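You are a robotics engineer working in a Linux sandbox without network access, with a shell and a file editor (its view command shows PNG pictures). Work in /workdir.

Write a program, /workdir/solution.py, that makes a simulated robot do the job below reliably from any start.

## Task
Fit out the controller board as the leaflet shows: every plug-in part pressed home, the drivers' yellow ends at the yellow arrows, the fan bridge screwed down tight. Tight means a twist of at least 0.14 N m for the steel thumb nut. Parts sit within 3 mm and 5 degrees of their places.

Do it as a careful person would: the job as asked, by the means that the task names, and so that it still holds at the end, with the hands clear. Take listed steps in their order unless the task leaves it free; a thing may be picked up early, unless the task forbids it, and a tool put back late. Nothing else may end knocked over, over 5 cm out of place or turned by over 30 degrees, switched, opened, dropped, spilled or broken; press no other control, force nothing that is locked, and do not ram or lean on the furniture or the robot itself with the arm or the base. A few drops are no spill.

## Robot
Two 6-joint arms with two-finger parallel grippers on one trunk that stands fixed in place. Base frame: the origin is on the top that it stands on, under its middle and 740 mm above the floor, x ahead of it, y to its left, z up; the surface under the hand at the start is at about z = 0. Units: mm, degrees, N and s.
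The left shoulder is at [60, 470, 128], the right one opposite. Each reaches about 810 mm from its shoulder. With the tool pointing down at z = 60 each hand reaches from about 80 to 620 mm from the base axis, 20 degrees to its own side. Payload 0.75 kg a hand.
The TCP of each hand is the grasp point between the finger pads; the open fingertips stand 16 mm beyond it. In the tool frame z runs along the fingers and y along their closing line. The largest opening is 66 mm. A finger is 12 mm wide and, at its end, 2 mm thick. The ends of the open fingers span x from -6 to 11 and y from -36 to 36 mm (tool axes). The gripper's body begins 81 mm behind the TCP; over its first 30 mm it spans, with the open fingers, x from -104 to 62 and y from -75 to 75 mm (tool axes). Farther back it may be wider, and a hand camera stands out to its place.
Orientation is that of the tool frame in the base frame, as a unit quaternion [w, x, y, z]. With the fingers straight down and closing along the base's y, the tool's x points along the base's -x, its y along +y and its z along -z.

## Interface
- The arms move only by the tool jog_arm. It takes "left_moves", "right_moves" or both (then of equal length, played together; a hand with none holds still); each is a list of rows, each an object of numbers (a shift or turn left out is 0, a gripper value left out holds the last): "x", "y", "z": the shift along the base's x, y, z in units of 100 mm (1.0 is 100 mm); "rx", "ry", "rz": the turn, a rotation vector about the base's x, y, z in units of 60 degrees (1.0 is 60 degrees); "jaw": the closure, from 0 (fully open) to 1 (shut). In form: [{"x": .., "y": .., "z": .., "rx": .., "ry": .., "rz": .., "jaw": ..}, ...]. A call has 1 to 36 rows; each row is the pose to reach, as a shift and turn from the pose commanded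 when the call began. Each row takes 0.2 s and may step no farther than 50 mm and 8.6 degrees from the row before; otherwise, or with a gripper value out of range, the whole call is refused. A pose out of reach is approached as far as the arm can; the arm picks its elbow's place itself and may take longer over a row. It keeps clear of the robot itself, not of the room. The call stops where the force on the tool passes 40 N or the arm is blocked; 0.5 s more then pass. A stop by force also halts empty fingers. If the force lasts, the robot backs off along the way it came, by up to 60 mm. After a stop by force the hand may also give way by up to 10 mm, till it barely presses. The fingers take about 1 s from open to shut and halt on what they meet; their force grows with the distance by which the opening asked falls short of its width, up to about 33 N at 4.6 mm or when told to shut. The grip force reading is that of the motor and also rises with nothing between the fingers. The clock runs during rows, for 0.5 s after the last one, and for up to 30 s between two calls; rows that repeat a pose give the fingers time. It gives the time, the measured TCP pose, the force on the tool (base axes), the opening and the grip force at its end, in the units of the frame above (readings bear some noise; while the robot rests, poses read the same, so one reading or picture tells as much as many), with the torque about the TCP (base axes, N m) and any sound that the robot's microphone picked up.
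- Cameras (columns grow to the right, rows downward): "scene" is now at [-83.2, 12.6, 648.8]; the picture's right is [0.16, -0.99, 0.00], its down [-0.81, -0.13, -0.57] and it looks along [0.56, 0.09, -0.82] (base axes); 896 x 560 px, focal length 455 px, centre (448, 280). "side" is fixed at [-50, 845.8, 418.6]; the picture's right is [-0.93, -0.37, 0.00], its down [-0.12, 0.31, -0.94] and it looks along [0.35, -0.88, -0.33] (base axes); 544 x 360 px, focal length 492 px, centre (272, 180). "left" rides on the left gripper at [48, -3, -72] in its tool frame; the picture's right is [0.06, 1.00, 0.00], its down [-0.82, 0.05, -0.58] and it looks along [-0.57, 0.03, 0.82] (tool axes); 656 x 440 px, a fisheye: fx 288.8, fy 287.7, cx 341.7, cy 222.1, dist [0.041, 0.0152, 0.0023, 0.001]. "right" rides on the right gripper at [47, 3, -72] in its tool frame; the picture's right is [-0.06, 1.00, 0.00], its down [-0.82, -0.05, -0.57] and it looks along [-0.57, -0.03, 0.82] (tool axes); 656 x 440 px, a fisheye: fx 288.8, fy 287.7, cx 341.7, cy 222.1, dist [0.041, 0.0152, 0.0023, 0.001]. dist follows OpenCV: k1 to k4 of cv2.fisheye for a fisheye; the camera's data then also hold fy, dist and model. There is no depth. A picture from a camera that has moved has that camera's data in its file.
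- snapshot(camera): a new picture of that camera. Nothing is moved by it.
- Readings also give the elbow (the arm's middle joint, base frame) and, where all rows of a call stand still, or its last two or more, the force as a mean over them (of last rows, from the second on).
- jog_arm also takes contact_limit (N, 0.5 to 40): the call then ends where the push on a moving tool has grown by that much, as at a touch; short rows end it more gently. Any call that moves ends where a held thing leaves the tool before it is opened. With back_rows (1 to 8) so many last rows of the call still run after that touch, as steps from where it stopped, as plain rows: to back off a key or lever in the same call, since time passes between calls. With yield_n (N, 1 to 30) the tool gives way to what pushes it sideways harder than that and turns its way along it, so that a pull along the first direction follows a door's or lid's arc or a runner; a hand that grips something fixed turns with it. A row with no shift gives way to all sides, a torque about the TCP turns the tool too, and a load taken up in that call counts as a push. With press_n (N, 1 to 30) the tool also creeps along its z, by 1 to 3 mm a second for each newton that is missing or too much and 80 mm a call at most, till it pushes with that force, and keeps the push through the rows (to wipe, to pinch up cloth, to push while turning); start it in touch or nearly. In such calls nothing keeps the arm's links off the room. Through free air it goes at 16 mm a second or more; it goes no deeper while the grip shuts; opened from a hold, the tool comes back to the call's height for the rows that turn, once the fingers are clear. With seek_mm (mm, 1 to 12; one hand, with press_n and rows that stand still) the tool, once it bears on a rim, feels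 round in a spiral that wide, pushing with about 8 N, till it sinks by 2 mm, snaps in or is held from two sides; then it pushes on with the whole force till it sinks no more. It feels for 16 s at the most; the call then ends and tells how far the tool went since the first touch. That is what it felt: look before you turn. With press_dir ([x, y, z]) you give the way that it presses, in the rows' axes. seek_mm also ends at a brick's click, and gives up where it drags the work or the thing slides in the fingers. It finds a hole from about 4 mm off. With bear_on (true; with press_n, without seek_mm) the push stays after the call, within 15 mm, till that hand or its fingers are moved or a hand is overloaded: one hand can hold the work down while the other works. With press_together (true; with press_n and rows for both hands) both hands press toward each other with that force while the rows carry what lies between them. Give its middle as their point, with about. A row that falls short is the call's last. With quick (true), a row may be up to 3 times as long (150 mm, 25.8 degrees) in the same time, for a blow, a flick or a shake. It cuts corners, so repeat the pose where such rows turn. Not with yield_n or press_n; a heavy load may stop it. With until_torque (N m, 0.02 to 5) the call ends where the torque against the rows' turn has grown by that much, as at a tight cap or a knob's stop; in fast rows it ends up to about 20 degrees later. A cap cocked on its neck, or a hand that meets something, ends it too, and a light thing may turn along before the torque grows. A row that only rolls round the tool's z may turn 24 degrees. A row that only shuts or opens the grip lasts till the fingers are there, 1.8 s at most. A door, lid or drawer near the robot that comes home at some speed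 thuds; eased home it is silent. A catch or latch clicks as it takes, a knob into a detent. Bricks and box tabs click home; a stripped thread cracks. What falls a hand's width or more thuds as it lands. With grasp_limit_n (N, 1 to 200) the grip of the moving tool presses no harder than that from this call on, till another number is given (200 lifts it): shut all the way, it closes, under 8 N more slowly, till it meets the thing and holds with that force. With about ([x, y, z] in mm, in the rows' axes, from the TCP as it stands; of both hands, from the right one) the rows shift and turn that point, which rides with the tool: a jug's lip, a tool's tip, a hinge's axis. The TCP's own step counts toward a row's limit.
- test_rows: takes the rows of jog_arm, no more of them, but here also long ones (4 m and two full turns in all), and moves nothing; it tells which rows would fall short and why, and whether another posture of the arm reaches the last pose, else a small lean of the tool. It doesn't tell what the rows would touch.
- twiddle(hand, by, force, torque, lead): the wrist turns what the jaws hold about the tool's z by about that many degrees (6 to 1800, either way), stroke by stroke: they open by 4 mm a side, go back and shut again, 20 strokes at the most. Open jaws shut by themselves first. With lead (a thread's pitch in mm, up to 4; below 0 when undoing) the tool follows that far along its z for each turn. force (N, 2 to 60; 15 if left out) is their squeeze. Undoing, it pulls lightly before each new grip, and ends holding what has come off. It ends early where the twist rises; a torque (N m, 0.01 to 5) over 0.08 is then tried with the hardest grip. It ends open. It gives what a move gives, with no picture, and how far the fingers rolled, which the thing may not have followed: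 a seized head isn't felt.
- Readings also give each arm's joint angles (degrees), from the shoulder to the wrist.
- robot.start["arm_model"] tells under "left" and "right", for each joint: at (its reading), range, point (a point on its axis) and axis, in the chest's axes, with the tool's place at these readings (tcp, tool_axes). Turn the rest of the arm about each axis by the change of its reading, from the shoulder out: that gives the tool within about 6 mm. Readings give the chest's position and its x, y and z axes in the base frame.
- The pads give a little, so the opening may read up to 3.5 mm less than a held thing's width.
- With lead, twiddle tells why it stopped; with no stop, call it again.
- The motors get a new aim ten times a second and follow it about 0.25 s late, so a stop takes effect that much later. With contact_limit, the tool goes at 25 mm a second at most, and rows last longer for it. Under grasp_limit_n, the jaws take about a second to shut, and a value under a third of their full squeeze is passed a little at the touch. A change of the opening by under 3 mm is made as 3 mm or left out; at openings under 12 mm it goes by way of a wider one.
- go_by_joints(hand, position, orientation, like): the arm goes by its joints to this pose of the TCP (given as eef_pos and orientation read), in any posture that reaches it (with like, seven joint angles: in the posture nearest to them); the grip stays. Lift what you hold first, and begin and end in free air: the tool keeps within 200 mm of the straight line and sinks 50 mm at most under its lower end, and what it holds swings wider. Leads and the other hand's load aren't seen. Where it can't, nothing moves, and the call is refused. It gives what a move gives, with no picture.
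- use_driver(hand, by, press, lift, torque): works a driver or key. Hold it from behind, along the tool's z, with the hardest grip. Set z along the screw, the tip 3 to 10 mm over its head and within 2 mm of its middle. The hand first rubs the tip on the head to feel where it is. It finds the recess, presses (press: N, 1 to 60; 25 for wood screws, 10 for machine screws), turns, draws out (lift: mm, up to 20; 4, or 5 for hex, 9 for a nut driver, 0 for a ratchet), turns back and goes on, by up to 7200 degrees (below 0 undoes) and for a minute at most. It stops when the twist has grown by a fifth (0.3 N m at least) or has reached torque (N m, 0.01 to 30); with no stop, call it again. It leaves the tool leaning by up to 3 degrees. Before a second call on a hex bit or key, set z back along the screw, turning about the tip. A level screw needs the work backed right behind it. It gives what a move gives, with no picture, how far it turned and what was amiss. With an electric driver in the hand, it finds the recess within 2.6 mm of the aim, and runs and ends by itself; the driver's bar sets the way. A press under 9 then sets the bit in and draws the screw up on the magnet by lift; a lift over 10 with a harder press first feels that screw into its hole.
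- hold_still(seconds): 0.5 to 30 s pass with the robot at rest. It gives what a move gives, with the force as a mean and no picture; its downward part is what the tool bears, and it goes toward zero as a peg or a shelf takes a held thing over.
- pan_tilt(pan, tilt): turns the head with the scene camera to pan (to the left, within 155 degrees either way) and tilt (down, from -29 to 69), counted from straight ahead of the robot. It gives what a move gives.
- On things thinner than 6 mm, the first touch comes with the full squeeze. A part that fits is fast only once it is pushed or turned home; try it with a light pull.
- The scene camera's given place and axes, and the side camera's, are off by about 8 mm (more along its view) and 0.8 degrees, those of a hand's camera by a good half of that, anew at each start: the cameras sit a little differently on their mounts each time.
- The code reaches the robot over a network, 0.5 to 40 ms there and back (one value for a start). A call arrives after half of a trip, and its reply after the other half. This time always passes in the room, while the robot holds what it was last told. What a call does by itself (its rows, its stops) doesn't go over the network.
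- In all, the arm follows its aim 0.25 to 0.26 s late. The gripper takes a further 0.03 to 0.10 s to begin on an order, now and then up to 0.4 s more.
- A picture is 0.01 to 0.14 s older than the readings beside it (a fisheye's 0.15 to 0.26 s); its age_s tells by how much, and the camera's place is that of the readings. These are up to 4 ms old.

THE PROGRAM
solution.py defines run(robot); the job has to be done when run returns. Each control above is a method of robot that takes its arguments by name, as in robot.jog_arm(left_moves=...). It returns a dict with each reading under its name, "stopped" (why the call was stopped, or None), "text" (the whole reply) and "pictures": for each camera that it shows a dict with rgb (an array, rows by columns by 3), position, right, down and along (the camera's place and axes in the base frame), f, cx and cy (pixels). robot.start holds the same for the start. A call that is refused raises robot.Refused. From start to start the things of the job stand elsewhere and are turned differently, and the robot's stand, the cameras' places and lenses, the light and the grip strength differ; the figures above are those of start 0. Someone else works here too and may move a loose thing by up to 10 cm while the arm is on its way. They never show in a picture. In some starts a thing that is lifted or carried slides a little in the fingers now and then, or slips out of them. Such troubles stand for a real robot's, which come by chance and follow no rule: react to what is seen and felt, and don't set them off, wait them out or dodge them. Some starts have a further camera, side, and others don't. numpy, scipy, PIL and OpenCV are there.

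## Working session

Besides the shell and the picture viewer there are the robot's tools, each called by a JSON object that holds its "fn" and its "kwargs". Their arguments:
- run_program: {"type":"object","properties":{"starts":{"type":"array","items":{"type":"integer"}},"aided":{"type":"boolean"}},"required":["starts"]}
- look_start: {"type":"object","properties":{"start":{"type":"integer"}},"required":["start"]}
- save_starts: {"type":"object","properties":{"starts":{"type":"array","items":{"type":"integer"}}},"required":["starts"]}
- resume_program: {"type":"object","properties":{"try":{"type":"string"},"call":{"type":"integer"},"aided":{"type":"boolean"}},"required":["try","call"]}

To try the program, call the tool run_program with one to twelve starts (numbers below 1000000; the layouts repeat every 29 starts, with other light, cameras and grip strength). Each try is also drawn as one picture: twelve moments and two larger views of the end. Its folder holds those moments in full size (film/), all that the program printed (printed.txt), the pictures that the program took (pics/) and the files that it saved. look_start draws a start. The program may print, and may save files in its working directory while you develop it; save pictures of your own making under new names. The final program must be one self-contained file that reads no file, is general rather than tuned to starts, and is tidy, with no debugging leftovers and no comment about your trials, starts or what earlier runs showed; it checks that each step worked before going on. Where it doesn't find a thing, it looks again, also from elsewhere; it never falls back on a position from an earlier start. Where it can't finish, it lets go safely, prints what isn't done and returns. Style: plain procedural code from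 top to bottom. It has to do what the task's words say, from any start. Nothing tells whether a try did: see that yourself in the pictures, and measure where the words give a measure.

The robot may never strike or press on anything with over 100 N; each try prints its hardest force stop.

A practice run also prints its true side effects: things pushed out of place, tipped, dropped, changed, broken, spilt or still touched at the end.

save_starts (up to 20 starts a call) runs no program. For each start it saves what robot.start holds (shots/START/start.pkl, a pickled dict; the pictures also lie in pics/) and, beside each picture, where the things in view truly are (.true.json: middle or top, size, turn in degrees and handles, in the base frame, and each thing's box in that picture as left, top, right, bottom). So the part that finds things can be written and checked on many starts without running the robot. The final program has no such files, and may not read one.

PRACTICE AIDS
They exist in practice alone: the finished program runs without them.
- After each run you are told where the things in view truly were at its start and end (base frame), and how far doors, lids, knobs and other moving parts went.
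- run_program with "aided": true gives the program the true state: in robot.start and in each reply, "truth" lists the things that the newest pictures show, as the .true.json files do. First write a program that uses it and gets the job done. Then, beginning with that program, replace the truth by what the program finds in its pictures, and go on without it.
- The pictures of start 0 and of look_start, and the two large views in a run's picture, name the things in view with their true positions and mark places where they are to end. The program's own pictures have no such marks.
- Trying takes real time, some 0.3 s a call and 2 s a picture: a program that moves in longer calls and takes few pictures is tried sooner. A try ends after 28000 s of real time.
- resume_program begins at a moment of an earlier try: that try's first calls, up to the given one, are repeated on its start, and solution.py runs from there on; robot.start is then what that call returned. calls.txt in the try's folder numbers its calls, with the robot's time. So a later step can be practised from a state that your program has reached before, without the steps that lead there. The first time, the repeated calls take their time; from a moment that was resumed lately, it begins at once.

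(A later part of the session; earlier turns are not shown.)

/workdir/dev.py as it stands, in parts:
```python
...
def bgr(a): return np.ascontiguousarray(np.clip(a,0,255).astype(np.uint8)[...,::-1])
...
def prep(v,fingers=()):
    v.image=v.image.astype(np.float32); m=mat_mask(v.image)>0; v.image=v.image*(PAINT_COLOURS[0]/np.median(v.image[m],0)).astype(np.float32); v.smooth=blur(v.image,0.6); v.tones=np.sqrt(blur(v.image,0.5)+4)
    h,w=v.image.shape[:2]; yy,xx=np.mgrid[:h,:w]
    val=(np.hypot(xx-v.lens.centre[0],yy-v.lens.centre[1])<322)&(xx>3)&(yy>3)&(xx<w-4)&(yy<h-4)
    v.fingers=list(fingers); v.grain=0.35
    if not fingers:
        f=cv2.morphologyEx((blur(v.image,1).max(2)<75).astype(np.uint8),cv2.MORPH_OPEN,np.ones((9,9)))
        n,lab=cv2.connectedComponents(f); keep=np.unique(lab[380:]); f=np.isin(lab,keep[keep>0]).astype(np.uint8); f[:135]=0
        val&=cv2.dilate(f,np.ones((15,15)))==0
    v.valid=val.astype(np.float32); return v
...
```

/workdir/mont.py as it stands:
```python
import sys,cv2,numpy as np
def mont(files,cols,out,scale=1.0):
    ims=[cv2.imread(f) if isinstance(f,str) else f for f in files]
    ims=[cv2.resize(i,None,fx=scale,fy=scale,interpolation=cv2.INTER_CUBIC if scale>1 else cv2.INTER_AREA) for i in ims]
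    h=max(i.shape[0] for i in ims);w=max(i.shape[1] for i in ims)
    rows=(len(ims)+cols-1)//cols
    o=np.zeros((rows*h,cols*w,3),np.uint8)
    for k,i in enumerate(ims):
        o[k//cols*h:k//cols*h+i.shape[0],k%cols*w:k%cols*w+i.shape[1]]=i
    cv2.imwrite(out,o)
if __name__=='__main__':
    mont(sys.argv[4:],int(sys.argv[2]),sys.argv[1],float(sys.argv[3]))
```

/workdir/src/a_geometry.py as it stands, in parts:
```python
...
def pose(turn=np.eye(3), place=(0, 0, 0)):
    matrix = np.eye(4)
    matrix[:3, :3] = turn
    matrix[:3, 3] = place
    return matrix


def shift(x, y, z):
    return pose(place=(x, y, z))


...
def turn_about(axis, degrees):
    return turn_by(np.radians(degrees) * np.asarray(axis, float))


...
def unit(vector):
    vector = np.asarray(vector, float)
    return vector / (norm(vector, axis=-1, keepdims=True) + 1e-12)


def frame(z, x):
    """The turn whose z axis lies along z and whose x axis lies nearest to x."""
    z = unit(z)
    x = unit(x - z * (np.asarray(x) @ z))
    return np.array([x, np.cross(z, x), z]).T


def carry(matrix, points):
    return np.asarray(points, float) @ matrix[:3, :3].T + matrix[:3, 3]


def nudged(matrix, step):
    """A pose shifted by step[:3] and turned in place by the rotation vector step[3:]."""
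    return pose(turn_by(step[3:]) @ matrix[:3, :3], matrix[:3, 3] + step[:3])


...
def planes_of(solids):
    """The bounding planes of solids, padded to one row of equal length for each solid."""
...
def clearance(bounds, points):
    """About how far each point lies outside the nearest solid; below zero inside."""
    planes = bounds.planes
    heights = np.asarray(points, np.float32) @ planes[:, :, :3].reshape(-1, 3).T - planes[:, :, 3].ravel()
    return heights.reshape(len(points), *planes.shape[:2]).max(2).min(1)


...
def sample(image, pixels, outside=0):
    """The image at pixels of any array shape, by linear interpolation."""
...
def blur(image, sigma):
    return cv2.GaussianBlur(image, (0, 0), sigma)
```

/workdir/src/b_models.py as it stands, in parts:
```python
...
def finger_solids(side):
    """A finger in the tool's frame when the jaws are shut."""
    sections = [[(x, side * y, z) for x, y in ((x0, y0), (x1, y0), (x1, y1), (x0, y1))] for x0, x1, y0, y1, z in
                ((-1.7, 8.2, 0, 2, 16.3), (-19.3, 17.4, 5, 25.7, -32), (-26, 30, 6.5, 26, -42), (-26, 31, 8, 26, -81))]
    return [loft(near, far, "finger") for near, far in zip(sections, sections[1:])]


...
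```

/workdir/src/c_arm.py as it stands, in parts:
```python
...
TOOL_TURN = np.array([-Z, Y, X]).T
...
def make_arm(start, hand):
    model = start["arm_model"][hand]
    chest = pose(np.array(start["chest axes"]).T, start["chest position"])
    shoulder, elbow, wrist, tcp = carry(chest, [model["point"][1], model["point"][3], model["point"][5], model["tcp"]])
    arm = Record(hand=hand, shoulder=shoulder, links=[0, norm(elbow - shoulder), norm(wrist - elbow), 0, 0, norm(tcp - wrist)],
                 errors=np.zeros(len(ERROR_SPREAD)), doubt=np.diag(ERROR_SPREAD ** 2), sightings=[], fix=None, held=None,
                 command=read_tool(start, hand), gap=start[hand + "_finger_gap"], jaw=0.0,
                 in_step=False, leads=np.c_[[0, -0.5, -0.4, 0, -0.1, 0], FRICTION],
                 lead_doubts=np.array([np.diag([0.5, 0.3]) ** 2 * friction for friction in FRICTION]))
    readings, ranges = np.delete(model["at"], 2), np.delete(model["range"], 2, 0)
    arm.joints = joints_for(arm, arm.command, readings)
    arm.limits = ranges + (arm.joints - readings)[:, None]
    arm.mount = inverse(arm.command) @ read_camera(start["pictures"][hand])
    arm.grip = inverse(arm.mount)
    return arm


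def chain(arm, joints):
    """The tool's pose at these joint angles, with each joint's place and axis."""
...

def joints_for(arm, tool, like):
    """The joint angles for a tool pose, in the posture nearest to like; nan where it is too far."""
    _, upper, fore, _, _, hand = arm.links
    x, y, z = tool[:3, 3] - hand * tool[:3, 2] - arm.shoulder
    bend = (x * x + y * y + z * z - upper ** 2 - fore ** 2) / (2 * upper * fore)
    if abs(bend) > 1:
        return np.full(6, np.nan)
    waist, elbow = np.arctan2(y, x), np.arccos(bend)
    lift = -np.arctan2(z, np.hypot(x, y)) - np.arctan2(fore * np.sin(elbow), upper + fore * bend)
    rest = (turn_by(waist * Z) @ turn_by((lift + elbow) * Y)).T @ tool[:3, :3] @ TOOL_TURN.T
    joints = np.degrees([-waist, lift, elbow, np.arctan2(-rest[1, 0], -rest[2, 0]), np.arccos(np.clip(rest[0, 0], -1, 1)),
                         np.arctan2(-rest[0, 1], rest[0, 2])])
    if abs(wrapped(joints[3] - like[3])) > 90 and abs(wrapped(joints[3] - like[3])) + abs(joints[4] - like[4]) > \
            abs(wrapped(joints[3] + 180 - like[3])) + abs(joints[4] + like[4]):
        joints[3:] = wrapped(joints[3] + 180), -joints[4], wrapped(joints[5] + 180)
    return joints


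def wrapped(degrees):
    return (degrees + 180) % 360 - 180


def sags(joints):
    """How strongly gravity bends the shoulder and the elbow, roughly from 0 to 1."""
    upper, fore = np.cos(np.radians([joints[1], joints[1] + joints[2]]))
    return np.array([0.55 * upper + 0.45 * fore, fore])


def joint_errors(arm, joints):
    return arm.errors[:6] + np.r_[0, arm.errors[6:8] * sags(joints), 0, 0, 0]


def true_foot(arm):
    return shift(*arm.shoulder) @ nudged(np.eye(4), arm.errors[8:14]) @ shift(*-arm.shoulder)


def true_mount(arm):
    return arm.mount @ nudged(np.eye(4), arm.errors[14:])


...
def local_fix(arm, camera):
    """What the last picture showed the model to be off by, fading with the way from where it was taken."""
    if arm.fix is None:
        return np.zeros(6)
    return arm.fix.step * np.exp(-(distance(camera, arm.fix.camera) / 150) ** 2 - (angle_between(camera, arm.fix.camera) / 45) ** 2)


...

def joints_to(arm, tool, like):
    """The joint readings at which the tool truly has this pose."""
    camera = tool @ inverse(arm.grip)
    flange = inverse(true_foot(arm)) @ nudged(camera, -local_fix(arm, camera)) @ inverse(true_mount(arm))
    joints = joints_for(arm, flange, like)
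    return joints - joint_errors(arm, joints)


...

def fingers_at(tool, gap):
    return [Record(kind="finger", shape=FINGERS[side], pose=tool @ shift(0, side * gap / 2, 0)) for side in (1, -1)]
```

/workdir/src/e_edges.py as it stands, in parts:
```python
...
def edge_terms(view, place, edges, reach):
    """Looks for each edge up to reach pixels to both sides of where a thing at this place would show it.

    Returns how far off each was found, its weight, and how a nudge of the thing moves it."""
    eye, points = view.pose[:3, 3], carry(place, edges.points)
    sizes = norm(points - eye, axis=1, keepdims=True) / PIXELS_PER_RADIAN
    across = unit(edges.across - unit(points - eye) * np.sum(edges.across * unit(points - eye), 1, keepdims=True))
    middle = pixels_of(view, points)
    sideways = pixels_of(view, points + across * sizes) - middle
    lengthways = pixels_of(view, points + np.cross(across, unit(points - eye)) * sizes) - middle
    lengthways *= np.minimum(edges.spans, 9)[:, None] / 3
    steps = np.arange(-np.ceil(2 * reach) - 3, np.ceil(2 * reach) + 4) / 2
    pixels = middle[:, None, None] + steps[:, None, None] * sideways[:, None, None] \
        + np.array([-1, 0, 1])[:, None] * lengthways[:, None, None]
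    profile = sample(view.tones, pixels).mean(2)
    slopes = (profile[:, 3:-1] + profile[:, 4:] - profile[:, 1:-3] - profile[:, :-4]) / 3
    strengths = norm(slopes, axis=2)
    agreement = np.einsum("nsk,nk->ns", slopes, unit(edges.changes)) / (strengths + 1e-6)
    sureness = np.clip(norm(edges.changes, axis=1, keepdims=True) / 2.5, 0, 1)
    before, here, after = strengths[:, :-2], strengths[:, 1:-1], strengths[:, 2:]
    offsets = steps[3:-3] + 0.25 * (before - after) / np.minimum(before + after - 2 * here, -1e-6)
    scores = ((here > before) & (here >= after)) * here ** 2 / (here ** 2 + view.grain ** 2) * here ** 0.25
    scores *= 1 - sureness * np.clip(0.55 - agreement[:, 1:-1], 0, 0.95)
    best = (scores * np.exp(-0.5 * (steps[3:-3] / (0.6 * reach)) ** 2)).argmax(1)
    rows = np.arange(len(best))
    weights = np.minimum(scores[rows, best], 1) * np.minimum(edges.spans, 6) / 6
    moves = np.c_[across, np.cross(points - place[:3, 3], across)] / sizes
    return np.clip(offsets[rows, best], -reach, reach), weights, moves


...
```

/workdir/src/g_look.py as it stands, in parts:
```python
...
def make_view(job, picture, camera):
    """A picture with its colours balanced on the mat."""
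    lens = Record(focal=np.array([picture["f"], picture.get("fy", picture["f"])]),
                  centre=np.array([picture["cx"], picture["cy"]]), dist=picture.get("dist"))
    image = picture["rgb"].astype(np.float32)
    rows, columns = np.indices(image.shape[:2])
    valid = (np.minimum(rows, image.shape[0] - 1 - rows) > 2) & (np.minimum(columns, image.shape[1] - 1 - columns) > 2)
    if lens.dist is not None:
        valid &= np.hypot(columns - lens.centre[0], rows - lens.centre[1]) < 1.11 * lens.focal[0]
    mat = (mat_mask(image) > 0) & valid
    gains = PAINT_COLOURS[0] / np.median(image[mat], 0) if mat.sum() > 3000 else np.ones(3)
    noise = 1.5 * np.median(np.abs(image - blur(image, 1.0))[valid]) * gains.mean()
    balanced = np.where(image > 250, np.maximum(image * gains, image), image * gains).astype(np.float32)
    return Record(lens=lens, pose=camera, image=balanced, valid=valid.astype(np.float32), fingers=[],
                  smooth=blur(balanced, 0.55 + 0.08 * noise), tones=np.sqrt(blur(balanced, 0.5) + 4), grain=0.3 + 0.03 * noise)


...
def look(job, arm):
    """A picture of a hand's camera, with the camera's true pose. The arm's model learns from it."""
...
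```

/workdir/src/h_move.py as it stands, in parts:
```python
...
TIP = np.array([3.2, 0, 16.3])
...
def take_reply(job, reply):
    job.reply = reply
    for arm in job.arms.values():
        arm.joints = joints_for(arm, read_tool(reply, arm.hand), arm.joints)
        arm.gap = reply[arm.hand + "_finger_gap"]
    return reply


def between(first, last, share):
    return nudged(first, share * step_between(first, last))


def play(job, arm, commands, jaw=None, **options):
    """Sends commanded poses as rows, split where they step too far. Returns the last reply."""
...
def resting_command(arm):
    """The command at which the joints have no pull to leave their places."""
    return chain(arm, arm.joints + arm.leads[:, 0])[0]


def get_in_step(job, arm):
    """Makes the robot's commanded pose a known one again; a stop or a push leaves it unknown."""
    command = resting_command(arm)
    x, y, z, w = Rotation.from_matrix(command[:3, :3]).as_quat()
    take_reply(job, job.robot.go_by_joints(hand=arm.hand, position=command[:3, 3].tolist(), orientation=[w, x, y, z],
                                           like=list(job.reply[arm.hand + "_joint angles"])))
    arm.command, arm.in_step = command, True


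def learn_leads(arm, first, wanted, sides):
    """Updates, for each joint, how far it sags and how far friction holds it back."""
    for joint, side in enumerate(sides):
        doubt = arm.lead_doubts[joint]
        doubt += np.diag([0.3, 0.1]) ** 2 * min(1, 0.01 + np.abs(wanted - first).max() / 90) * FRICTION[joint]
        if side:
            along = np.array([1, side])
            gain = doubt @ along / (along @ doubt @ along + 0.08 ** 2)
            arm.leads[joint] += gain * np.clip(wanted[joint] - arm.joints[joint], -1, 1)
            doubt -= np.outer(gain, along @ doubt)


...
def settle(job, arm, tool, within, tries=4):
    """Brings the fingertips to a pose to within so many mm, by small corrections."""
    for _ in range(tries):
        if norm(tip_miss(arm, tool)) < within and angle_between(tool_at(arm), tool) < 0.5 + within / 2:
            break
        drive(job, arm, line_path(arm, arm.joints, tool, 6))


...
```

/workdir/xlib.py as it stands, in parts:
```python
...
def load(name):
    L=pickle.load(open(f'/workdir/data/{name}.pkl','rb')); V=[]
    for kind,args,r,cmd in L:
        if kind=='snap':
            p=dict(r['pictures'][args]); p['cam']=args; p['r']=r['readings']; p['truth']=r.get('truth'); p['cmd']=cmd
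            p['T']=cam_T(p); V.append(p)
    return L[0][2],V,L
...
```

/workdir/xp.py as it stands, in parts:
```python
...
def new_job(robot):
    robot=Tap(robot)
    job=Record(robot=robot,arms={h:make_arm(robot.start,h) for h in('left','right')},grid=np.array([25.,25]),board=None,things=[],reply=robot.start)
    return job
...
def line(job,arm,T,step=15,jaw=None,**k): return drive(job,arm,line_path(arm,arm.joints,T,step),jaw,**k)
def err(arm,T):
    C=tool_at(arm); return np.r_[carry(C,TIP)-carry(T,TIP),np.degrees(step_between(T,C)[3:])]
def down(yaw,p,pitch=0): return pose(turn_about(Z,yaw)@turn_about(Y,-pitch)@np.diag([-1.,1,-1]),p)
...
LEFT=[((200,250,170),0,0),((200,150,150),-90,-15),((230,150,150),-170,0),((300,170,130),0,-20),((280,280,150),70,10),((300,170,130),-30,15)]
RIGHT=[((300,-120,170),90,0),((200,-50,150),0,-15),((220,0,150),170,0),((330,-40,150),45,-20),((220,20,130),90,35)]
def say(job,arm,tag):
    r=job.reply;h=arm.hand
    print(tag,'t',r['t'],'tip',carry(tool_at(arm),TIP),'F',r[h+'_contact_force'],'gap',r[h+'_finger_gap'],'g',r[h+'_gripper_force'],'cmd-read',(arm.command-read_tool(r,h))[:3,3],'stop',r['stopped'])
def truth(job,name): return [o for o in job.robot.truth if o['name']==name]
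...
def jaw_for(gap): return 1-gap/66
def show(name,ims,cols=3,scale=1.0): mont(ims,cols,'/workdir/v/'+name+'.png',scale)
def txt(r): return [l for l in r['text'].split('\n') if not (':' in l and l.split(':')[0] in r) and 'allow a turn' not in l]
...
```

```bash
cd /workdir; wc -l t[1-9].py; cat t7.py | head -30; python - <<'E'
import pickle,collections
T=pickle.load(open('/workdir/truth.pkl','rb'))
for nm in ['steel thumb nut','grey relay','red fuse','blue fuse','green terminal plug','orange terminal plug','black terminal plug','memory stick','fan bridge','bridge rest']:
    c=[(round(o.get('tilt',-1)),round(o['centre'][2])) for s in range(29) for o in T[s] if o['name']==nm]
    print(nm,[o['size'] for s in range(29) for o in T[s] if o['name']==nm][:1],sorted(collections.Counter(c).items()))
print(collections.Counter(o['name'] for s in range(29) for o in T[s]))
E
```

```text
   15 t1.py
   20 t2.py
    6 t3.py
   18 t4.py
   41 t5.py
    6 t6.py
   19 t7.py
   33 t8.py
   41 t9.py
  199 total
from dev import *
D=pickle.load(open('data/loc.pkl','rb')); 
base={'close1':(-5,2,0),'close5':(-1.4,.5,0),'close12':(-4.9,1,0)}
rows=[];out=[]
board=Record(shape=SHAPES['board'],pose=shift(284.76,169.76,0))
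for name in ('close1','close5','close12'):
    s,V=D[name]; grp={}
    for v in V: grp.setdefault(str(v.aim),[]).append(prep(v))
    for k,G in grp.items():
        t=[t for v in G for t in v.truth if t['centre']==G[0].aim][:1]
        if not t: continue
        t=t[0]; kind=KIND[t['name']]; c=np.array(t['centre'])+base[name]
        if name=='close1' and kind=='orange plug': continue
        t0=time.time(); F=fit_part(kind,c,G[::2][:3],[board]); f=F[0]
        m=carry(f.pose,f.shape.middle)
        print(name,kind,t['tilt'],'t %.1f'%(time.time()-t0),'d',m-t['centre'],'tilt %.0f'%np.degrees(np.arccos(f.pose[2,2])),' '.join('(%.0f %.2f %.0f)'%(g.colour,g.met,np.degrees(np.arccos(min(1,likeness(kind,g.pose[None,:3,:3],f.pose[None,:3,:3])[0,0])))) for g in F))
        r=[overlay(v,[f],centre=m,half=55,scale=2.6,gain=1.1) for v in G[::2][:3]]
        rows+=r+[r[0]*0]*(3-len(r)); out.append(Record(kind=kind,pose=f.pose,name=name,aim=k))
mont(rows,6,'v/a.png'); pickle.dump(out,open('data/partposes.pkl','wb'))
steel thumb nut [[20.0, 20.0, 13.0]] [((0, 7), 43), ((0, 13), 5), ((9, 7), 1), ((17, 11), 1), ((19, 8), 1), ((23, 9), 1), ((25, 9), 1), ((27, 9), 1), ((30, 9), 1), ((58, 9), 1), ((90, 9), 2)]
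grey relay [[23.0, 16.0, 33.0]] [((0, 24), 1), ((74, 10), 1), ((81, 11), 1), ((82, 12), 1), ((84, 12), 1), ((90, 8), 19), ((90, 14), 1), ((91, 11), 1), ((93, 9), 1), ((94, 11), 1), ((102, 11), 1)]
red fuse [[19.0, 5.0, 19.0]] [((90, 3), 26), ((90, 9), 3)]
blue fuse [[19.0, 5.0, 19.0]] [((90, 3), 23), ((90, 9), 4), ((106, 5), 1), ((107, 5), 1)]
green terminal plug [[20.0, 12.0, 22.0]] [((0, 18), 4), ((63, 7), 1), ((66, 7), 1), ((83, 10), 1), ((90, 6), 11), ((90, 9), 2), ((90, 12), 9)]
orange terminal plug [[15.0, 12.0, 22.0]] [((0, 18), 1), ((90, 6), 15), ((90, 8), 2), ((90, 12), 8), ((92, 10), 1), ((98, 10), 1), ((109, 12), 1)]
black terminal plug [[10.0, 12.0, 22.0]] [((0, 18), 1), ((90, 5), 15), ((90, 6), 1), ((90, 11), 11), ((109, 9), 1)]
memory stick [[17.0, 8.0, 43.0]] [((0, 28), 29)]
fan bridge [[184.0, 44.0, 21.0]] [((0, 23), 21), ((1, 22), 2), ((5, 19), 2), ((7, 22), 1), ((10, 14), 1), ((15, 21), 1), ((17, 22), 1)]
bridge rest [] []
Counter({'stepper driver': 116, 'steel thumb nut': 58, 'fan bridge': 29, 'red fuse': 29, 'blue fuse': 29, 'grey relay': 29, 'memory stick': 29, 'green terminal plug': 29, 'orange terminal plug': 29, 'black terminal plug': 29, 'driver holder': 20, 'red scrap tray': 14, 'yellow towel': 9, 'black thumb nut': 8, 'extruder cover': 3, 'motor pinion': 2, 'plug holder': 2})
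```

```bash
cd /workdir; python - <<'E'
import pickle,collections
T=pickle.load(open('/workdir/truth.pkl','rb'))
for nm in ['black thumb nut','extruder cover','motor pinion','yellow towel']:
    print(nm,[(s,[round(c) for c in o['centre']]) for s in range(29) for o in T[s] if o['name']==nm][:5])
print([(s,o['centre'],o['tilt']) for s in range(29) for o in T[s] if o['name']=='steel thumb nut' and o['tilt']>5])
print([o['size'] for o in T[0] if o['name']=='stepper driver'][:1])
E
cat t5.py | cut -c1-260; cat t8.py | cut -c1-260 | head -40
```

```text
black thumb nut [(2, [280, 630, 94]), (4, [280, 630, 94]), (10, [280, 630, 94]), (11, [280, 630, 94]), (13, [280, 630, 94])]
extruder cover [(10, [280, 620, 84]), (17, [280, 620, 84]), (18, [280, 620, 84])]
motor pinion [(4, [280, 595, 60]), (26, [280, 595, 60])]
yellow towel [(5, [247, -194, 19]), (6, [247, -194, 19]), (8, [247, -194, 19]), (14, [247, -194, 19]), (15, [247, -194, 19])]
[(0, [383.0, 322.0, 7.0], 9), (7, [368.0, 162.0, 11.0], 17), (8, [192.0, 171.0, 8.0], 19), (12, [398.0, 340.0, 9.0], 90), (15, [196.0, 181.0, 9.0], 23), (20, [267.0, 279.0, 9.0], 27), (20, [230.0, 279.0, 9.0], 25), (24, [370.0, 142.0, 9.0], 90), (26, [210.0, 215.0, 9.0], 30), (28, [203.0, 189.0, 9.0], 58)]
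[[15.0, 20.0, 23.0]]
from dev import *
D=pickle.load(open('data/loc.pkl','rb')); s,V=D['views1']
V=[prep(v) for v in V[5:]]
board=Record(shape=SHAPES['board'],pose=shift(284.76,169.76,0))
for v in V:  # polish with the board
    v.pose0=v.pose.copy()
    for k in range(3):
        e=visible_edges(v,board,[]); m,w,J=edge_terms(v,board.pose,e,1.5); w=w*tapered(m,1.6)/.25
        C=-np.c_[J[:,:3],J[:,3:]+np.cross(board.pose[:3,3]-v.pose[:3,3],J[:,:3])]
        v.pose=nudged(v.pose,np.linalg.solve(C.T@(C*w[:,None])+v.H,C.T@(w*m)+v.H@step_between(v.pose,v.pose0)))
flat=[5,5,.01,1e-4,1e-4,.05]; sched=(5,4,3,3,2,2,1.5,1.5)
def dh(p):
    S=[block(0,0,p.l,p.w,(0,p.z),'holder')]
    for y in(p.y,-p.y):
        for x in(p.x0,p.x1): S+=socket_solids(x,y,p.bl,p.bw,(p.z,p.top),'holder',[(6.35,20,2.3),(-6.35,20,2.3)])
        S.append(cylinder(p.px,y,p.pr,(p.z,p.pz),'holder'))
    return S
A=Record(pose=shift(284.8,347.8,0),views=V,others=[board],sig=flat)
fit_dims(dh,dict(l=170,w=100,z=6,y=26,x0=5,x1=55,bl=28,bw=22,top=12,px=-50,pr=2,pz=11),[A],cam=False,sched=sched); print(A.pose[:3,3])
def ph(p):
    S=[block(0,0,p.l,p.w,(0,p.z),'holder')]; h=(p.z,p.top)
    for y in(p.y,-p.y): S+=socket_solids(p.x0,y,p.fl,p.fw,h,'holder',[(0,2.2,16)])
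    S+=socket_solids(p.x1,p.y,p.rl,p.rw,h,'holder',[(6.5,7.8,2.3),(-6.5,7.8,2.3)])
    S+=socket_solids(p.x1,-p.y,p.ul,p.uw,h,'holder',[(0,6,13.6)])
    for x,y,w in((p.x2,p.y,20),(p.x2,-p.y,15),(p.x3,p.y3,10)): S+=socket_solids(x,y,p.nl,w+p.nw,h,'holder',[(0,7.9,w+.7)])
    return S
B=Record(pose=shift(284.8,-8,0),views=V,others=[board],sig=flat)
fit_dims(ph,dict(l=170,w=100,z=6,top=16,y=26,x0=-57,fl=10,fw=24,x1=-17,rl=15,rw=23,ul=14,uw=21,x2=26,x3=68,y3=0,nl=15,nw=7),[B],cam=False,sched=sched); print(B.pose[:3,3])
def br(p):
    S=[block(0,0,p.w,p.l,(0,p.z),'teal'),block(0,0,p.f,p.f,(p.z,p.top),'black'),cylinder(0,0,p.hr,(p.top-.5,p.top+.03),'steel','mark')]
    S+=[cylinder(0,y,p.r,(-.03,p.z+.03),'hole','mark') for y in(p.y,-p.y)]
    S+=[cylinder(x,y,p.sr,(p.top-.5,p.top+.03),'steel','mark',8) for x in(p.s,-p.s) for y in(p.s,-p.s)]
    return S
C=Record(pose=pose(turn_about(Z,-5),(417,175,12)),views=V,others=[board],sig=[5,5,.05,1e-4,1e-4,.05])
fit_dims(br,dict(w=44,l=184,z=4,f=40,top=20,hr=8,r=3,y=80,s=16,sr=2.5),[C],cam=False,sched=(8,6)+sched); print(C.pose[:3,3])
S=Record(pose=B.pose@shift(-17,-26,16),views=V,others=[B],sig=[2,2,.01,1e-4,1e-4,.05])
fit_dims(lambda p:[block(0,0,p.t,p.w,(p.z0,p.z1),'cream')],dict(t=8,w=17,z0=.5,z1=33.5),[S],cam=False,sched=sched,fixed=['z0']); print(S.pose[:3,3]-B.pose[:3,3])
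def po(p): return [so for x,y in POSTS for so in(cylinder(x,y,p.r,(12,p.z),'brass'),cylinder(x,y,p.sr,(p.z,p.sz),'steel'))]
Q=Record(pose=board.pose,views=V,others=[],sig=[.01,.01,.01,1e-4,1e-4,1e-4])
fit_dims(po,dict(r=4.8,z=46.5,sr=2.4,sz=67),[Q],cam=False,spacing=1.5,sched=(2,2,1.5,1.5))
mont([overlay(V[i],[A,B,C,S,Q],centre=c,half=75,scale=4) for i,c in ((18,(300,348,10)),(14,(285,-8,10)),(28,(417,175,20)),(6,(321,90,40)),(25,(321,250,40)),(15,(268,-30,30)))],3,'v/a.png')
from dev import *
D=pickle.load(open('data/loc.pkl','rb')); F=pickle.load(open('data/partposes.pkl','rb'))
for f in F: f.views=[prep(v) for v in D[f.name][1] if str(v.aim)==f.aim]; f.others=[]
def drv(p):
    S=[box((p.yx,p.l),(-p.w,p.w),(p.hz,p.pz),'purple'),box((-p.yl,p.yx),(-p.yw,p.yw),(p.yz0,p.yz),'yellow'),box((p.h0,p.h1),(-p.hw,p.hw),(p.pz,p.top),'navy')]
    for y in(-6.35,6.35):
        S+=[block(0,y,p.hl,p.hd,(0,p.hz),'black')]+[block(x,y,p.pw,p.pw,(-p.pl,0),'gold','mark') for x in (np.arange(8)-3.5)*2.54]
    return S
ins=[f for f in F if f.kind=='driver' and not(f.name=='close5' and f.pose[2,2]>0.9)]
fit_dims(drv,dict(yx=-6,l=10.2,w=7.6,hz=2.5,pz=4.1,yl=10.2,yw=7.6,yz0=2.5,yz=5.3,h0=-4.5,h1=8.5,hw=6,top=17,hl=20.3,hd=2.5,pw=.8,pl=6),ins,spacing=1.5,cam=False)
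for t in ins: print(np.degrees(np.arccos(t.pose[2,2])),carry(t.pose,t.shape.corners)[:,2].min())
ims=[overlay(v,[t],centre=carry(t.pose,t.shape.middle),half=50,scale=4) for t in ins for v in t.views[1:5]]
ins=[f for f in F if 'fuse' in f.kind]
for t in ins:
    fit_dims(lambda p:[block(0,0,p.t,p.w,(0,p.h),t.kind.split()[0])]+[block(0,y,p.bt,p.bw,(-p.bl,0),'steel') for y in(-p.by,p.by)],dict(t=5,w=19,h=12,bt=.8,bw=5.2,bl=7,by=4.65),[t],spacing=1.5,cam=False)
    print(np.degrees(np.arccos(t.pose[2,2])),carry(t.pose,t.shape.corners)[:,2].min())
t=[f for f in F if f.kind=='relay'][0]
fit_dims(lambda p:[block(0,0,p.t,p.w,(0,p.h),'grey')]+[block(0,y,p.bw,p.bt,(-p.bl,0),'copper') for y in(-p.by,p.by)],dict(t=16,w=23,h=25,bt=.8,bw=6.3,bl=8,by=6.5),[t],spacing=1.5,cam=False,sched=(5,5,4,3,2,2,1.5,1.2))
print(np.degrees(np.arccos(t.pose[2,2])),carry(t.pose,t.shape.corners)[:,2].min())
ims+=[overlay(v,[t],centre=carry(t.pose,t.shape.middle),half=80,scale=2.5) for v in t.views[1:5]]
for t in [f for f in F if 'plug' in f.kind and 'black' not in f.kind]:
    w=PLUG_WIDTHS[t.kind]; c=t.kind.split()[0]
    if t.pose[2,0]>0: t.pose=t.pose@pose(turn_about(Z,180))
    def pl(p):
        S=[block(0,0,p.t,p.w,(0,p.h),c),block(p.nx,0,p.nt,p.nw,(-p.nl,0),c)]
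        for y in np.arange(2.5-w/2,w/2,5): S+=[box((-p.t/2-.03,-5),(y-p.hw,y+p.hw),(p.z0,p.z1),'hole','mark'),cylinder(p.sx,y,p.sr,(p.h-.5,p.h+.03),'steel','mark',8)]
        return S
    fit_dims(pl,dict(t=12,w=w,h=13,nx=0,nt=6.5,nw=w-.8,nl=9,hw=1.4,z0=3.5,z1=6.5,sx=0,sr=1.7),[t],spacing=1.5,cam=False)
    print(np.degrees(np.arccos(t.pose[2,2])),carry(t.pose,t.shape.corners)[:,2].min())
ins=[f for f in F if f.kind=='nut']
fit_dims(lambda p:[cylinder(0,0,p.r,(p.z,p.h),'steel',sides=16),cylinder(0,0,p.c,(0,p.z),'steel'),cylinder(0,0,p.hr,(p.h-.5,p.h+.03),'hole','mark'),cylinder(0,0,p.hr2,(-.03,.5),'hole','mark')],dict(r=10,z=4,h=13,c=6,hr=2.8,hr2=2.8),ins,spacing=1.5,cam=False)
for t in ins: print(np.degrees(np.arccos(t.pose[2,2])),carry(t.pose,t.shape.corners)[:,2].min())
mont(ims,4,'v/a.png')
```

```bash
cd /workdir; python - <<'E'
p='/workdir/src/e_edges.py'; s=open(p).read()
old=s[s.index("    profile = sample(view.tones"):s.index("    best = (scores")]
new='''    profile = sample(view.sharp, pixels).mean(2)
    slopes = (profile[:, 3:-1] + profile[:, 4:] - profile[:, 1:-3] - profile[:, :-4]) / 3
    to_tones = 0.5 / np.sqrt(profile[:, 3:-3] + 4)
    before, here, after = (norm(part * to_tones, axis=2) for part in (slopes[:, :-2], slopes[:, 1:-1], slopes[:, 2:]))
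    agreement = np.einsum("nsk,nk->ns", slopes[:, 1:-1] * to_tones, unit(edges.changes)) / (here + 1e-6)
    sureness = np.clip(norm(edges.changes, axis=1, keepdims=True) / 2.5, 0, 1)
    offsets = steps[3:-3] + 0.25 * (before - after) / np.minimum(before + after - 2 * here, -1e-6)
    scores = ((here > before) & (here >= after)) * here ** 2 / (here ** 2 + view.grain ** 2) * here ** 0.25
    scores *= 1 - sureness * np.clip(0.55 - agreement, 0, 0.95)
'''
s=s.replace(old,new); open(p,'w').write(s)
p='/workdir/src/g_look.py'; s=open(p).read()
s=s.replace("tones=np.sqrt(blur(balanced, 0.5) + 4)","sharp=blur(balanced, 0.5)"); open(p,'w').write(s)
p='/workdir/dev.py'; s=open(p).read()
s=s.replace("v.tones=np.sqrt(blur(v.image,0.5)+4)","v.sharp=blur(v.image,0.5)"); open(p,'w').write(s)
E
python t8.py; python t5.py
```

```text
n 6387 rms 0.38 within.7: 0.72
yx=-5.26, l=10.11, w=7.59, hz=2.46, pz=4.05, yl=10.17, yw=7.57, yz0=2.39, yz=4.90, h0=-4.53, h1=9.40, hw=6.37, top=17.03, hl=20.19, hd=2.47, pw=0.77, pl=6.09
179.85680389029355 0.057675586994133
96.06434109410036 5.4699498205811565
95.94475135380904 5.997140114166401
n 650 rms 0.26 within.7: 0.94
t=4.54(0.1), w=18.69, h=12.20, bt=0.15(0.1), bw=5.37, bl=6.66, by=4.66
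90.34912882283753 0.48618064091787616
n 664 rms 0.30 within.7: 0.88
t=4.49(0.1), w=18.72, h=12.24, bt=0.08(0.1), bw=5.38, bl=6.75, by=4.67
90.80097830909025 0.3544609188596559
n 810 rms 0.27 within.7: 0.88
t=14.59, w=22.75, h=24.74, bt=1.04, bw=6.01(0.1), bl=7.92, by=6.52
90.53473091496372 0.37959846810899833
n 1038 rms 0.31 within.7: 0.86
t=11.70(0.1), w=20.10, h=13.69, nx=0.39(0.1), nt=6.20(0.2), nw=19.06(0.1), nl=8.32, hw=1.48, z0=4.02, z1=7.42, sx=0.49(0.1), sr=1.49(0.1)
90.34442915247621 0.19110301691196074
n 683 rms 0.30 within.7: 0.91
t=11.61(0.1), w=15.04, h=13.83, nx=0.25(0.1), nt=6.21(0.2), nw=14.31, nl=7.99, hw=1.50, z0=4.09, z1=7.49, sx=0.22(0.1), sr=1.78
90.44080989665332 0.30976468158793935
n 1658 rms 0.29 within.7: 0.84
r=9.60, z=4.05, h=13.10, c=6.95, hr=2.99, hr2=2.24(0.2)
0.3349990175787234 5.965186675013325
0.5282885390746506 -0.049185234222728004
90.22909466026763 -0.5754576022951383
n 9735 rms 0.31 within.7: 0.84
l=169.57, w=99.83, z=5.28, y=26.06, x0=-0.03, x1=49.95, bl=27.50, bw=22.56, top=11.89, px=-54.93, pr=2.05, pz=9.86(0.1)
[289.71 348.15   0.02]
n 10845 rms 0.31 within.7: 0.84
l=169.29, w=99.65, z=5.66, top=14.08, y=25.94, x0=-61.76, fl=9.72, fw=24.19(0.1), x1=-21.90, rl=15.18, rw=22.93, ul=13.67, uw=19.84(0.1), x2=22.08, x3=64.08, y3=-0.21, nl=15.37, nw=8.27
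[289.75  -8.28   0.  ]
n 6249 rms 0.45 within.7: 0.67
w=44.03, l=183.32, z=6.55, f=38.85, top=21.50, hr=8.12, r=2.92, y=79.75, s=15.94, sr=2.54
[420.68 172.91  11.53]
n 776 rms 0.45 within.7: 0.39
t=4.22(0.1), w=18.99(0.2), z1=31.13(0.2)
[-19.1 -28.   16. ]
n 2683 rms 0.40 within.7: 0.78
r=4.82, z=47.70, sr=2.32, sz=66.26
```

```bash
cd /workdir; python - <<'E'
p='/workdir/src/c_arm.py'; s=open(p).read()
old=s[s.index("def joints_for("):s.index("def wrapped(")]
new='''def joints_for(arm, tools, like):
    """The joint angles for tool poses, in the posture nearest to like; nan where it is too far."""
    _, upper, fore, _, _, hand = arm.links
    x, y, z = np.moveaxis(tools[..., :3, 3] - hand * tools[..., :3, 2] - arm.shoulder, -1, 0)
    bend = (x * x + y * y + z * z - upper ** 2 - fore ** 2) / (2 * upper * fore)
    waist, elbow = np.arctan2(y, x), np.arccos(np.where(np.abs(bend) <= 1, bend, np.nan))
    lift = -np.arctan2(z, np.hypot(x, y)) - np.arctan2(fore * np.sin(elbow), upper + fore * bend)
    across = np.stack([-np.sin(waist), np.cos(waist), 0 * waist], -1)
    along = np.cos(lift + elbow)[..., None] * np.cross(across, Z) - np.sin(lift + elbow)[..., None] * Z
    rest = np.stack([along, across, np.cross(along, across)], -2) @ tools[..., :3, :3] @ TOOL_TURN.T
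    joints = np.degrees(np.stack([-waist, lift, elbow, np.arctan2(-rest[..., 1, 0], -rest[..., 2, 0]),
                                  np.arccos(np.clip(rest[..., 0, 0], -1, 1)), np.arctan2(-rest[..., 0, 1], rest[..., 0, 2])], -1))
    flipped = wrapped(joints * [1, 1, 1, 1, -1, 1] + [0, 0, 0, 180, 0, 180])
    ways = [np.abs(posture - like)[..., 3:5].sum(-1, keepdims=True) for posture in (joints, flipped)]
    return np.where(ways[1] < ways[0], flipped, joints)


'''
s=s.replace(old,new)
old=s[s.index("def sags("):s.index("def true_foot(")]
new='''def sags(joints):
    """How strongly gravity bends the shoulder and the elbow, roughly from 0 to 1."""
    upper, fore = np.cos(np.radians([joints[..., 1], joints[..., 1] + joints[..., 2]]))
    return np.stack([0.55 * upper + 0.45 * fore, fore], -1)


def joint_errors(arm, joints):
    return arm.errors[:6] + (arm.errors[6:8] * sags(joints)) @ np.eye(2, 6, 1)


'''
s=s.replace(old,new)
old=s[s.index("def joints_to("):s.index("def fingers_at(")]
new='''def joints_to(arm, tools, like):
    """The joint readings at which the tool truly has these poses."""
    cameras = tools @ inverse(arm.grip)
    if cameras.ndim == 2:
        cameras = nudged(cameras, -local_fix(arm, cameras))
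    joints = joints_for(arm, inverse(true_foot(arm)) @ cameras @ inverse(true_mount(arm)), like)
    return joints - joint_errors(arm, joints)


def joint_room(arm, joints):
    """How many degrees are left to the nearest joint limit or to a straight elbow or wrist; below zero out of reach."""
    room = np.minimum(joints - arm.limits[:, 0] - [0, 0, 27, 0, 0, 0], arm.limits[:, 1] - joints).min(-1)
    return np.nan_to_num(np.minimum(room, np.abs(joints[..., 4]) - 14), nan=-99)


'''
s=s.replace(old,new); open(p,'w').write(s)
E
cat > src/i_room.py <<'E'


# ---------------------------------------------------------------- the room that a hand needs and has

MAP_CORNER, MAP_SIZE = np.array([-150, -450]), (900, 1200)
MARGINS = (0.6, 1.5, 3, 12)
BODY = planes_of([box((-104, 66), (-76, 76), (-200, -81), "finger")])


def skin(solids, spacing):
    """Points on the sides of solids, in rings that lie closer where a solid is narrow."""
    points = []
    for solid in solids:
        share, length = 0, norm(solid.upper[0] - solid.lower[0])
        while share < 1:
            ring = solid.lower + share * (solid.upper - solid.lower)
            step = spacing * np.clip(norm(ring[2] - ring[0]) / 25, 0.45, 1.2)
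            for a, b in zip(ring, np.roll(ring, -1, 0)):
                points += list(np.linspace(a, b, int(norm(b - a) / step) + 1, endpoint=False))
            share += step / length
    return np.array(points)


FINGER_SKIN = skin(finger_solids(1), 4.5)
BODY_SKIN = np.array([(x, y, z) for x in np.linspace(-104, 66, 10) for y in np.linspace(-76, 76, 9)
                      for z in np.linspace(-81, -200, 6) if z == -81 or abs(y) == 76 or x in (-104, 66)])


def finger_points(gaps, reach=100):
    """Points on both fingers, up to reach behind the tips, in the tool's frame for each opening."""
    points = FINGER_SKIN[FINGER_SKIN[:, 2] > TIP[2] - reach] + np.multiply.outer(np.asarray(gaps) / 2, Y)[..., None, :]
    return np.concatenate([points, points * [1, -1, 1]], -2)


def carry_each(poses, points):
    return points @ np.swapaxes(poses[..., :3, :3], -1, -2) + poses[..., None, :3, 3]


def relief(things):
    """Maps of how high things stand, one mm a cell, widened by each of the margins."""
    heights = np.zeros(MAP_SIZE, np.float32)
    for thing in things:
        for solid, planes in zip(thing.shape.firm, thing.shape.bulk.planes):
            corners = carry(thing.pose, np.r_[solid.lower, solid.upper])[:, :2] - MAP_CORNER
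            low = np.clip(np.floor(corners.min(0)), 0, MAP_SIZE).astype(int)
            high = np.clip(np.ceil(corners.max(0)) + 1, 0, MAP_SIZE).astype(int)
            normals = planes[:, :3] @ thing.pose[:3, :3].T
            rises = np.where(np.abs(normals[:, 2]) < 1e-4, 1e-4, normals[:, 2])
            cells = np.moveaxis(np.mgrid[low[0]:high[0], low[1]:high[1]], 0, 2) + MAP_CORNER
            levels = (planes[:, 3] + normals @ thing.pose[:3, 3] - cells @ normals[:, :2].T) / rises
            top, bottom = levels[..., rises > 0].min(2), levels[..., rises < 0].max(2)
            window = heights[low[0]:high[0], low[1]:high[1]]
            np.maximum(window, np.where(top >= bottom, top, 0), out=window)
    discs = [(np.hypot(*np.mgrid[-int(m) - 1:int(m) + 2, -int(m) - 1:int(m) + 2]) <= m + 0.45).astype(np.uint8) for m in MARGINS]
    return [cv2.dilate(heights, disc) for disc in discs]


def headroom(heights, points):
    """How far the lowest of each set of points lies over a map of heights."""
    cells = np.clip(np.rint(points[..., :2] - MAP_CORNER).astype(np.int32), 0, np.array(MAP_SIZE) - 1)
    return (points[..., 2] - heights[cells[..., 0], cells[..., 1]]).min(-1)


def side_room(maps, points):
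    """The widest margin that each set of points keeps from things; below zero by as much as it sinks into them."""
    room = np.minimum(headroom(maps[0], points) - 0.7, 0)
    for margin, heights in zip(MARGINS[:3], maps):
        room = np.where(headroom(heights, points) >= 0.7, margin, room)
    return room


def hand_headroom(maps, tools, gap, carried=np.zeros((0, 3))):
    """How far a hand, and points that it carries, stay over things and a wide margin round them."""
    return headroom(maps[-1], carry_each(tools, np.r_[finger_points(gap)[::5], BODY_SKIN, carried]))


def hands_apart(tool, gap, tools, gaps, reach=45):
    """How far the fingers of hands at some poses stay from those of another hand."""
    relative = inverse(tool) @ tools
    rooms = []
    for points, width in ((carry_each(relative, finger_points(gaps, reach)), gap),
                          (carry_each(inverse(relative), finger_points(gap, reach)), np.reshape(gaps, (-1, 1)))):
        points[..., 1] = np.abs(points[..., 1]) - width / 2
        rooms.append(clearance(FINGERS[1].bulk, points.reshape(-1, 3)).reshape(len(tools), -1).min(1))
    return np.minimum(*rooms)


def bodies_apart(tool, tools):
    """How far hands at some poses stay from the body of another hand, and it from theirs."""
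    points = np.r_[BODY_SKIN, finger_points(30)[::9]]
    return np.minimum(*(clearance(BODY, carry_each(relative, points).reshape(-1, 3)).reshape(len(tools), -1).min(1)
                        for relative in (inverse(tool) @ tools, inverse(tools) @ tool)))


# ---------------------------------------------------------------- ways to grip a part

# The blocks by which each kind of part may be pinched, as ranges of x, y and z.
GRIP_BLOCKS = {"driver": [((-4.5, 9.4), (-6.35, 6.35), (4.05, 17)), ((-10.2, 10.2), (-7.6, 7.6), (0, 4.05))],
               "red fuse": [((-2.4, 2.4), (-9.5, 9.5), (0, 12.2))], "blue fuse": [((-2.4, 2.4), (-9.5, 9.5), (0, 12.2))],
               "relay": [((-7.6, 7.6), (-11.5, 11.5), (0, 24.8))], "memory stick": [((-4, 4), (-8.5, 8.5), (0.5, 33.5))],
               "nut": [((-9.8, 9.8), (-9.8, 9.8), (4, 13.1))], "bridge": [((-19.6, 19.6), (-19.6, 19.6), (6, 21))],
               **{name: [((-5.9, 5.9), (-width / 2, width / 2), (0, 13.9))] for name, width in PLUG_WIDTHS.items()}}
PAD = np.array([(x, 0, TIP[2] - depth) for depth in (0, 1.4, 2.8, 4.2, 5.6) for x in TIP[0] + np.linspace(-4.5, 4.5, 10)])


def select(record, index):
    return Record(**{name: column[index] for name, column in vars(record).items()})


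@functools.cache
def grips_of(kind):
    """Tool poses in a part's frame at which the fingertips can pinch it, with its width there and how well it is held."""
    tools, widths, holds = [], [], []
    for ranges in np.array(GRIP_BLOCKS[kind], float):
        for closing in (0, 1):
            across, face = 1 - closing, ranges.copy()
            if kind == "nut":
                face[across] = -2.6, 2.6
            spots = np.tile(face.mean(1), (49, 1))
            spots[:, [across, 2]] = np.reshape(np.meshgrid(*np.linspace(face[[across, 2], 0] + 0.8, face[[across, 2], 1] - 0.8, 7).T), (2, -1)).T
            for angle in range(0, 360, 15):
                for side in (1, -1):
                    approach = turn_about(np.eye(3)[closing], angle) @ -Z
                    turn = frame(approach, np.cross(side * np.eye(3)[closing], approach))
                    pads = spots[:, None] + (PAD - TIP) @ turn.T
                    inside = np.clip(np.minimum(pads - face[:, 0], face[:, 1] - pads)[..., [across, 2]].min(2) + 0.5, 0, 1)
                    tips = inside.reshape(49, 5, 10)[:, 0] * inside.reshape(49, 5, 10)[:, 2]
                    lever = np.abs(tips @ (PAD[:10, 0] - TIP[0])) / (tips.sum(1) + 1e-6)
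                    for index in np.nonzero(tips.sum(1) > 3)[0]:
                        tools.append(pose(turn, spots[index] - turn @ TIP))
                        widths.append(np.ptp(ranges[closing]))
                        holds.append(np.sqrt(inside[index].mean()) - 0.08 * lever[index])
    grips = Record(tools=np.array(tools), widths=np.array(widths), holds=np.array(holds))
    points = finger_points(grips.widths, 22)[:, ::2] * [1.15, 1, 1] - [0.5, 0, 0]
    clear = np.min([clearance(SHAPES[kind].bulk, carry_each(grips.tools, points + back * Z).reshape(-1, 3)).reshape(len(points), -1).min(1)
                    for back in (1, -5, -11)], 0)
    grips = select(grips, clear > -0.2)
    if kind == "nut":
        turns = np.array([pose(turn_about(Z, angle)) for angle in (0, 22.5, 45, 67.5)])
        grips = Record(tools=(turns[:, None] @ grips.tools).reshape(-1, 4, 4), widths=np.tile(grips.widths, 4), holds=np.tile(grips.holds, 4))
    return grips
E
cat > t12.py <<'E'
from dev import *
for k in GRIP_BLOCKS:
    t=time.time(); g=grips_of(k); print(k,len(g.tools),'%.2f'%(time.time()-t),np.percentile(g.holds,[5,50,95]),np.unique(g.widths,return_counts=True))
print(len(FINGER_SKIN),len(BODY_SKIN),finger_points(10,45).shape)
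T=[Record(shape=SHAPES['board'],pose=shift(285,170,0)),Record(shape=SHAPES['plug holder'],pose=shift(285,0,0)@pose(turn_about(Z,20))),Record(shape=SHAPES['driver'],pose=shift(150,0,10)@pose(turn_about(X,96)))]
t=time.time(); M=relief(T); print(time.time()-t,[m.max() for m in M])
s=pickle.load(open('shots/0/start.pkl','rb')); a=make_arm(s,'left'); print(a.joints,a.links)
rng=np.random.default_rng(0); Q=rng.uniform([-60,-90,30,-170,-100,-170],[60,-20,140,170,120,170],(200,6)); TT=np.array([chain(a,q)[0] for q in Q]); print(np.abs(joints_for(a,TT,Q)-Q).max(),np.abs(joints_for(a,TT[3],Q[3])-Q[3]).max())
E
python t12.py
```

```text
driver 3559 1.74 [0.38 0.59 0.95] (array([12.7, 13.9, 15.2, 20.4]), array([ 707,  612, 1176, 1064]))
red fuse 3380 0.43 [0.39 0.67 1.  ] (array([ 4.8, 19. ]), array([1948, 1432]))
blue fuse 3380 0.47 [0.39 0.67 1.  ] (array([ 4.8, 19. ]), array([1948, 1432]))
relay 4032 0.50 [0.4  0.87 1.  ] (array([15.2, 23. ]), array([2024, 2008]))
memory stick 3908 0.39 [0.39 0.79 1.  ] (array([ 8., 17.]), array([2016, 1892]))
nut 10816 0.29 [0.38 0.6  0.74] (array([19.6]), array([10816]))
bridge 1422 0.41 [0.36 0.82 1.  ] (array([39.2]), array([1422]))
green plug 3892 0.43 [0.39 0.78 1.  ] (array([11.8, 20. ]), array([1992, 1900]))
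orange plug 3844 0.39 [0.4  0.76 1.  ] (array([11.8, 15. ]), array([1944, 1900]))
black plug 3784 0.37 [0.39 0.73 0.99] (array([10. , 11.8]), array([1900, 1884]))
556 260 (480, 3)
0.043241262435913086 [np.float32(66.5), np.float32(66.5), np.float32(66.5), np.float32(66.5)]
[ 24.98 -95.89  76.9   -0.12 109.29  24.83] [0, np.float64(305.92095384265525), np.float64(299.92540739323834), 0, 0, np.float64(199.7028292238244)]
1.6484591469634324e-12 8.526512829121202e-14
```

```bash
cd /workdir; python - <<'E'
p='/workdir/src/c_arm.py'; s=open(p).read()
s=s.replace("""    arm.limits = ranges + (arm.joints - readings)[:, None]
""","""    arm.zeros = arm.joints - readings
    arm.limits = ranges + arm.zeros[:, None]
""")
open(p,'w').write(s)
p='/workdir/src/h_move.py'; s=open(p).read()
old=s[s.index("def get_in_step("):s.index("def learn_leads(")]
new='''def swing(job, arm, joints):
    """Moves by the joints. This also makes the commanded pose a known one again after a stop."""
    first = arm.joints
    sides = np.sign(joints - first) * (np.abs(joints - first) > 0.3)
    aim = joints + arm.leads[:, 0] + sides * arm.leads[:, 1]
    command = chain(arm, aim)[0]
    x, y, z, w = Rotation.from_matrix(command[:3, :3]).as_quat()
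    take_reply(job, job.robot.go_by_joints(hand=arm.hand, position=command[:3, 3].tolist(), orientation=[w, x, y, z],
                                           like=np.insert(aim - arm.zeros, 2, 0).tolist()))
    arm.command, arm.in_step = command, True
    if job.reply["stopped"]:
        arm.command, arm.in_step = resting_command(arm), False


'''
s=s.replace(old,new); open(p,'w').write(s)
E
cat > solution.py <<'E'
import sys; sys.path.insert(0,'/workdir')
from xp import *
def run(robot):
    job=new_job(robot); L=job.arms['left']; R=job.arms['right']
    for p,yaw,pitch in LEFT:
        q=joints_to(L,down(yaw,p,pitch),[0,0,0,0,60,0]); t=job.reply['t']; d=q-L.joints; swing(job,L,q); print('swing',d.round(),'%.1f s'%(job.reply['t']-t),L.joints-q,job.reply['stopped'])
        look(job,L)
    D=[]
    for P in ((170,180,0),(420,330,0)):
        T=down(0,P)@shift(0,0,-16.3); swing(job,L,joints_to(L,shift(0,0,40)@T,L.joints)); look(job,L)
        line(job,L,shift(0,0,4)@T,step=9,jaw=1.); line(job,L,shift(0,0,-2)@T,step=1.5,relax=False); say(job,L,'touch'); c=L.command
        for st in ([0,0,-10,0,0,0],[0,0,-20,0,0,0],[0,0,-20,2,0,0],[0,0,-20,-2,0,0],[0,0,-20,0,2,0],[0,0,-20,0,-2,2],[6,0,-20,0,0,-2],[0,6,-20,0,0,0],[0,0,-30,0,0,0],[0,0,0,0,0,0]):
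            g=nudged(c,np.r_[st[:3],np.radians(st[3:])]); a=L.command
            play(job,L,[between(a,g,k/3) for k in (1,2,3)]+[g]*5); r=job.reply
            if r['stopped']: print(r['stopped']); break
            D.append((joints_for(L,g,L.joints),L.joints.copy(),r['left_mean force'],r['left_contact_force'],r['left_torque'],chain(L,L.joints))); print(st,r['left_mean force'],r['left_torque'],err(L,T))
        line(job,L,shift(0,0,90)@T,step=20)
    print(job.reply.keys())
    pickle.dump(D,open('/workdir/data/stiff%d.pkl'%round(abs(robot.start['left_eef_pos'][0]*10)),'wb'))
    # hands near each other
    swing(job,L,joints_to(L,down(0,(250,200,200)),L.joints))
    for p,yaw,pitch in RIGHT: swing(job,R,joints_to(R,down(yaw,p,pitch),[0,0,0,0,60,0])); look(job,R)
    W=pose(turn_about(Z,55)@turn_about(Y,0),(230,0,110))
    a=W[:3,:3]@unit([1,0,-1]); b=W[:3,:3]@unit([-1,0,-1]); n=W[:3,:3]@Y
    TR=pose(frame(a,-b),W[:3,3]+6*b)@shift(*-TIP); TL=pose(frame(b,n),W[:3,3])@shift(*-TIP)
    qr=joints_to(R,TR,[0,0,0,0,60,0]); ql=joints_to(L,TL@shift(0,0,-50),[0,0,0,0,60,0]); print(qr,ql,hands_apart(TR,19,TL[None],np.array([12.])),bodies_apart(TR,TL[None]))
    swing(job,R,qr); play(job,R,[R.command],jaw=jaw_for(19)); swing(job,L,ql); play(job,L,[L.command],jaw=jaw_for(12)); ims=[]
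    settle(job,R,TR,0.7)
    for back in (50,25,12,6,0):
        line(job,L,TL@shift(0,0,-back),step=8); settle(job,L,TL@shift(0,0,-back),0.7); print(back,err(L,TL@shift(0,0,-back)),err(R,TR),job.reply['stopped'],txt(job.reply))
    for A in (L,R): v=look(job,A); print(v.located,v.marks_met); ims.append(bgr(v.image))
    show('e2',ims,2)
    line(job,L,TL@shift(0,0,-50),step=8)
E
```

```text
(no output)
```

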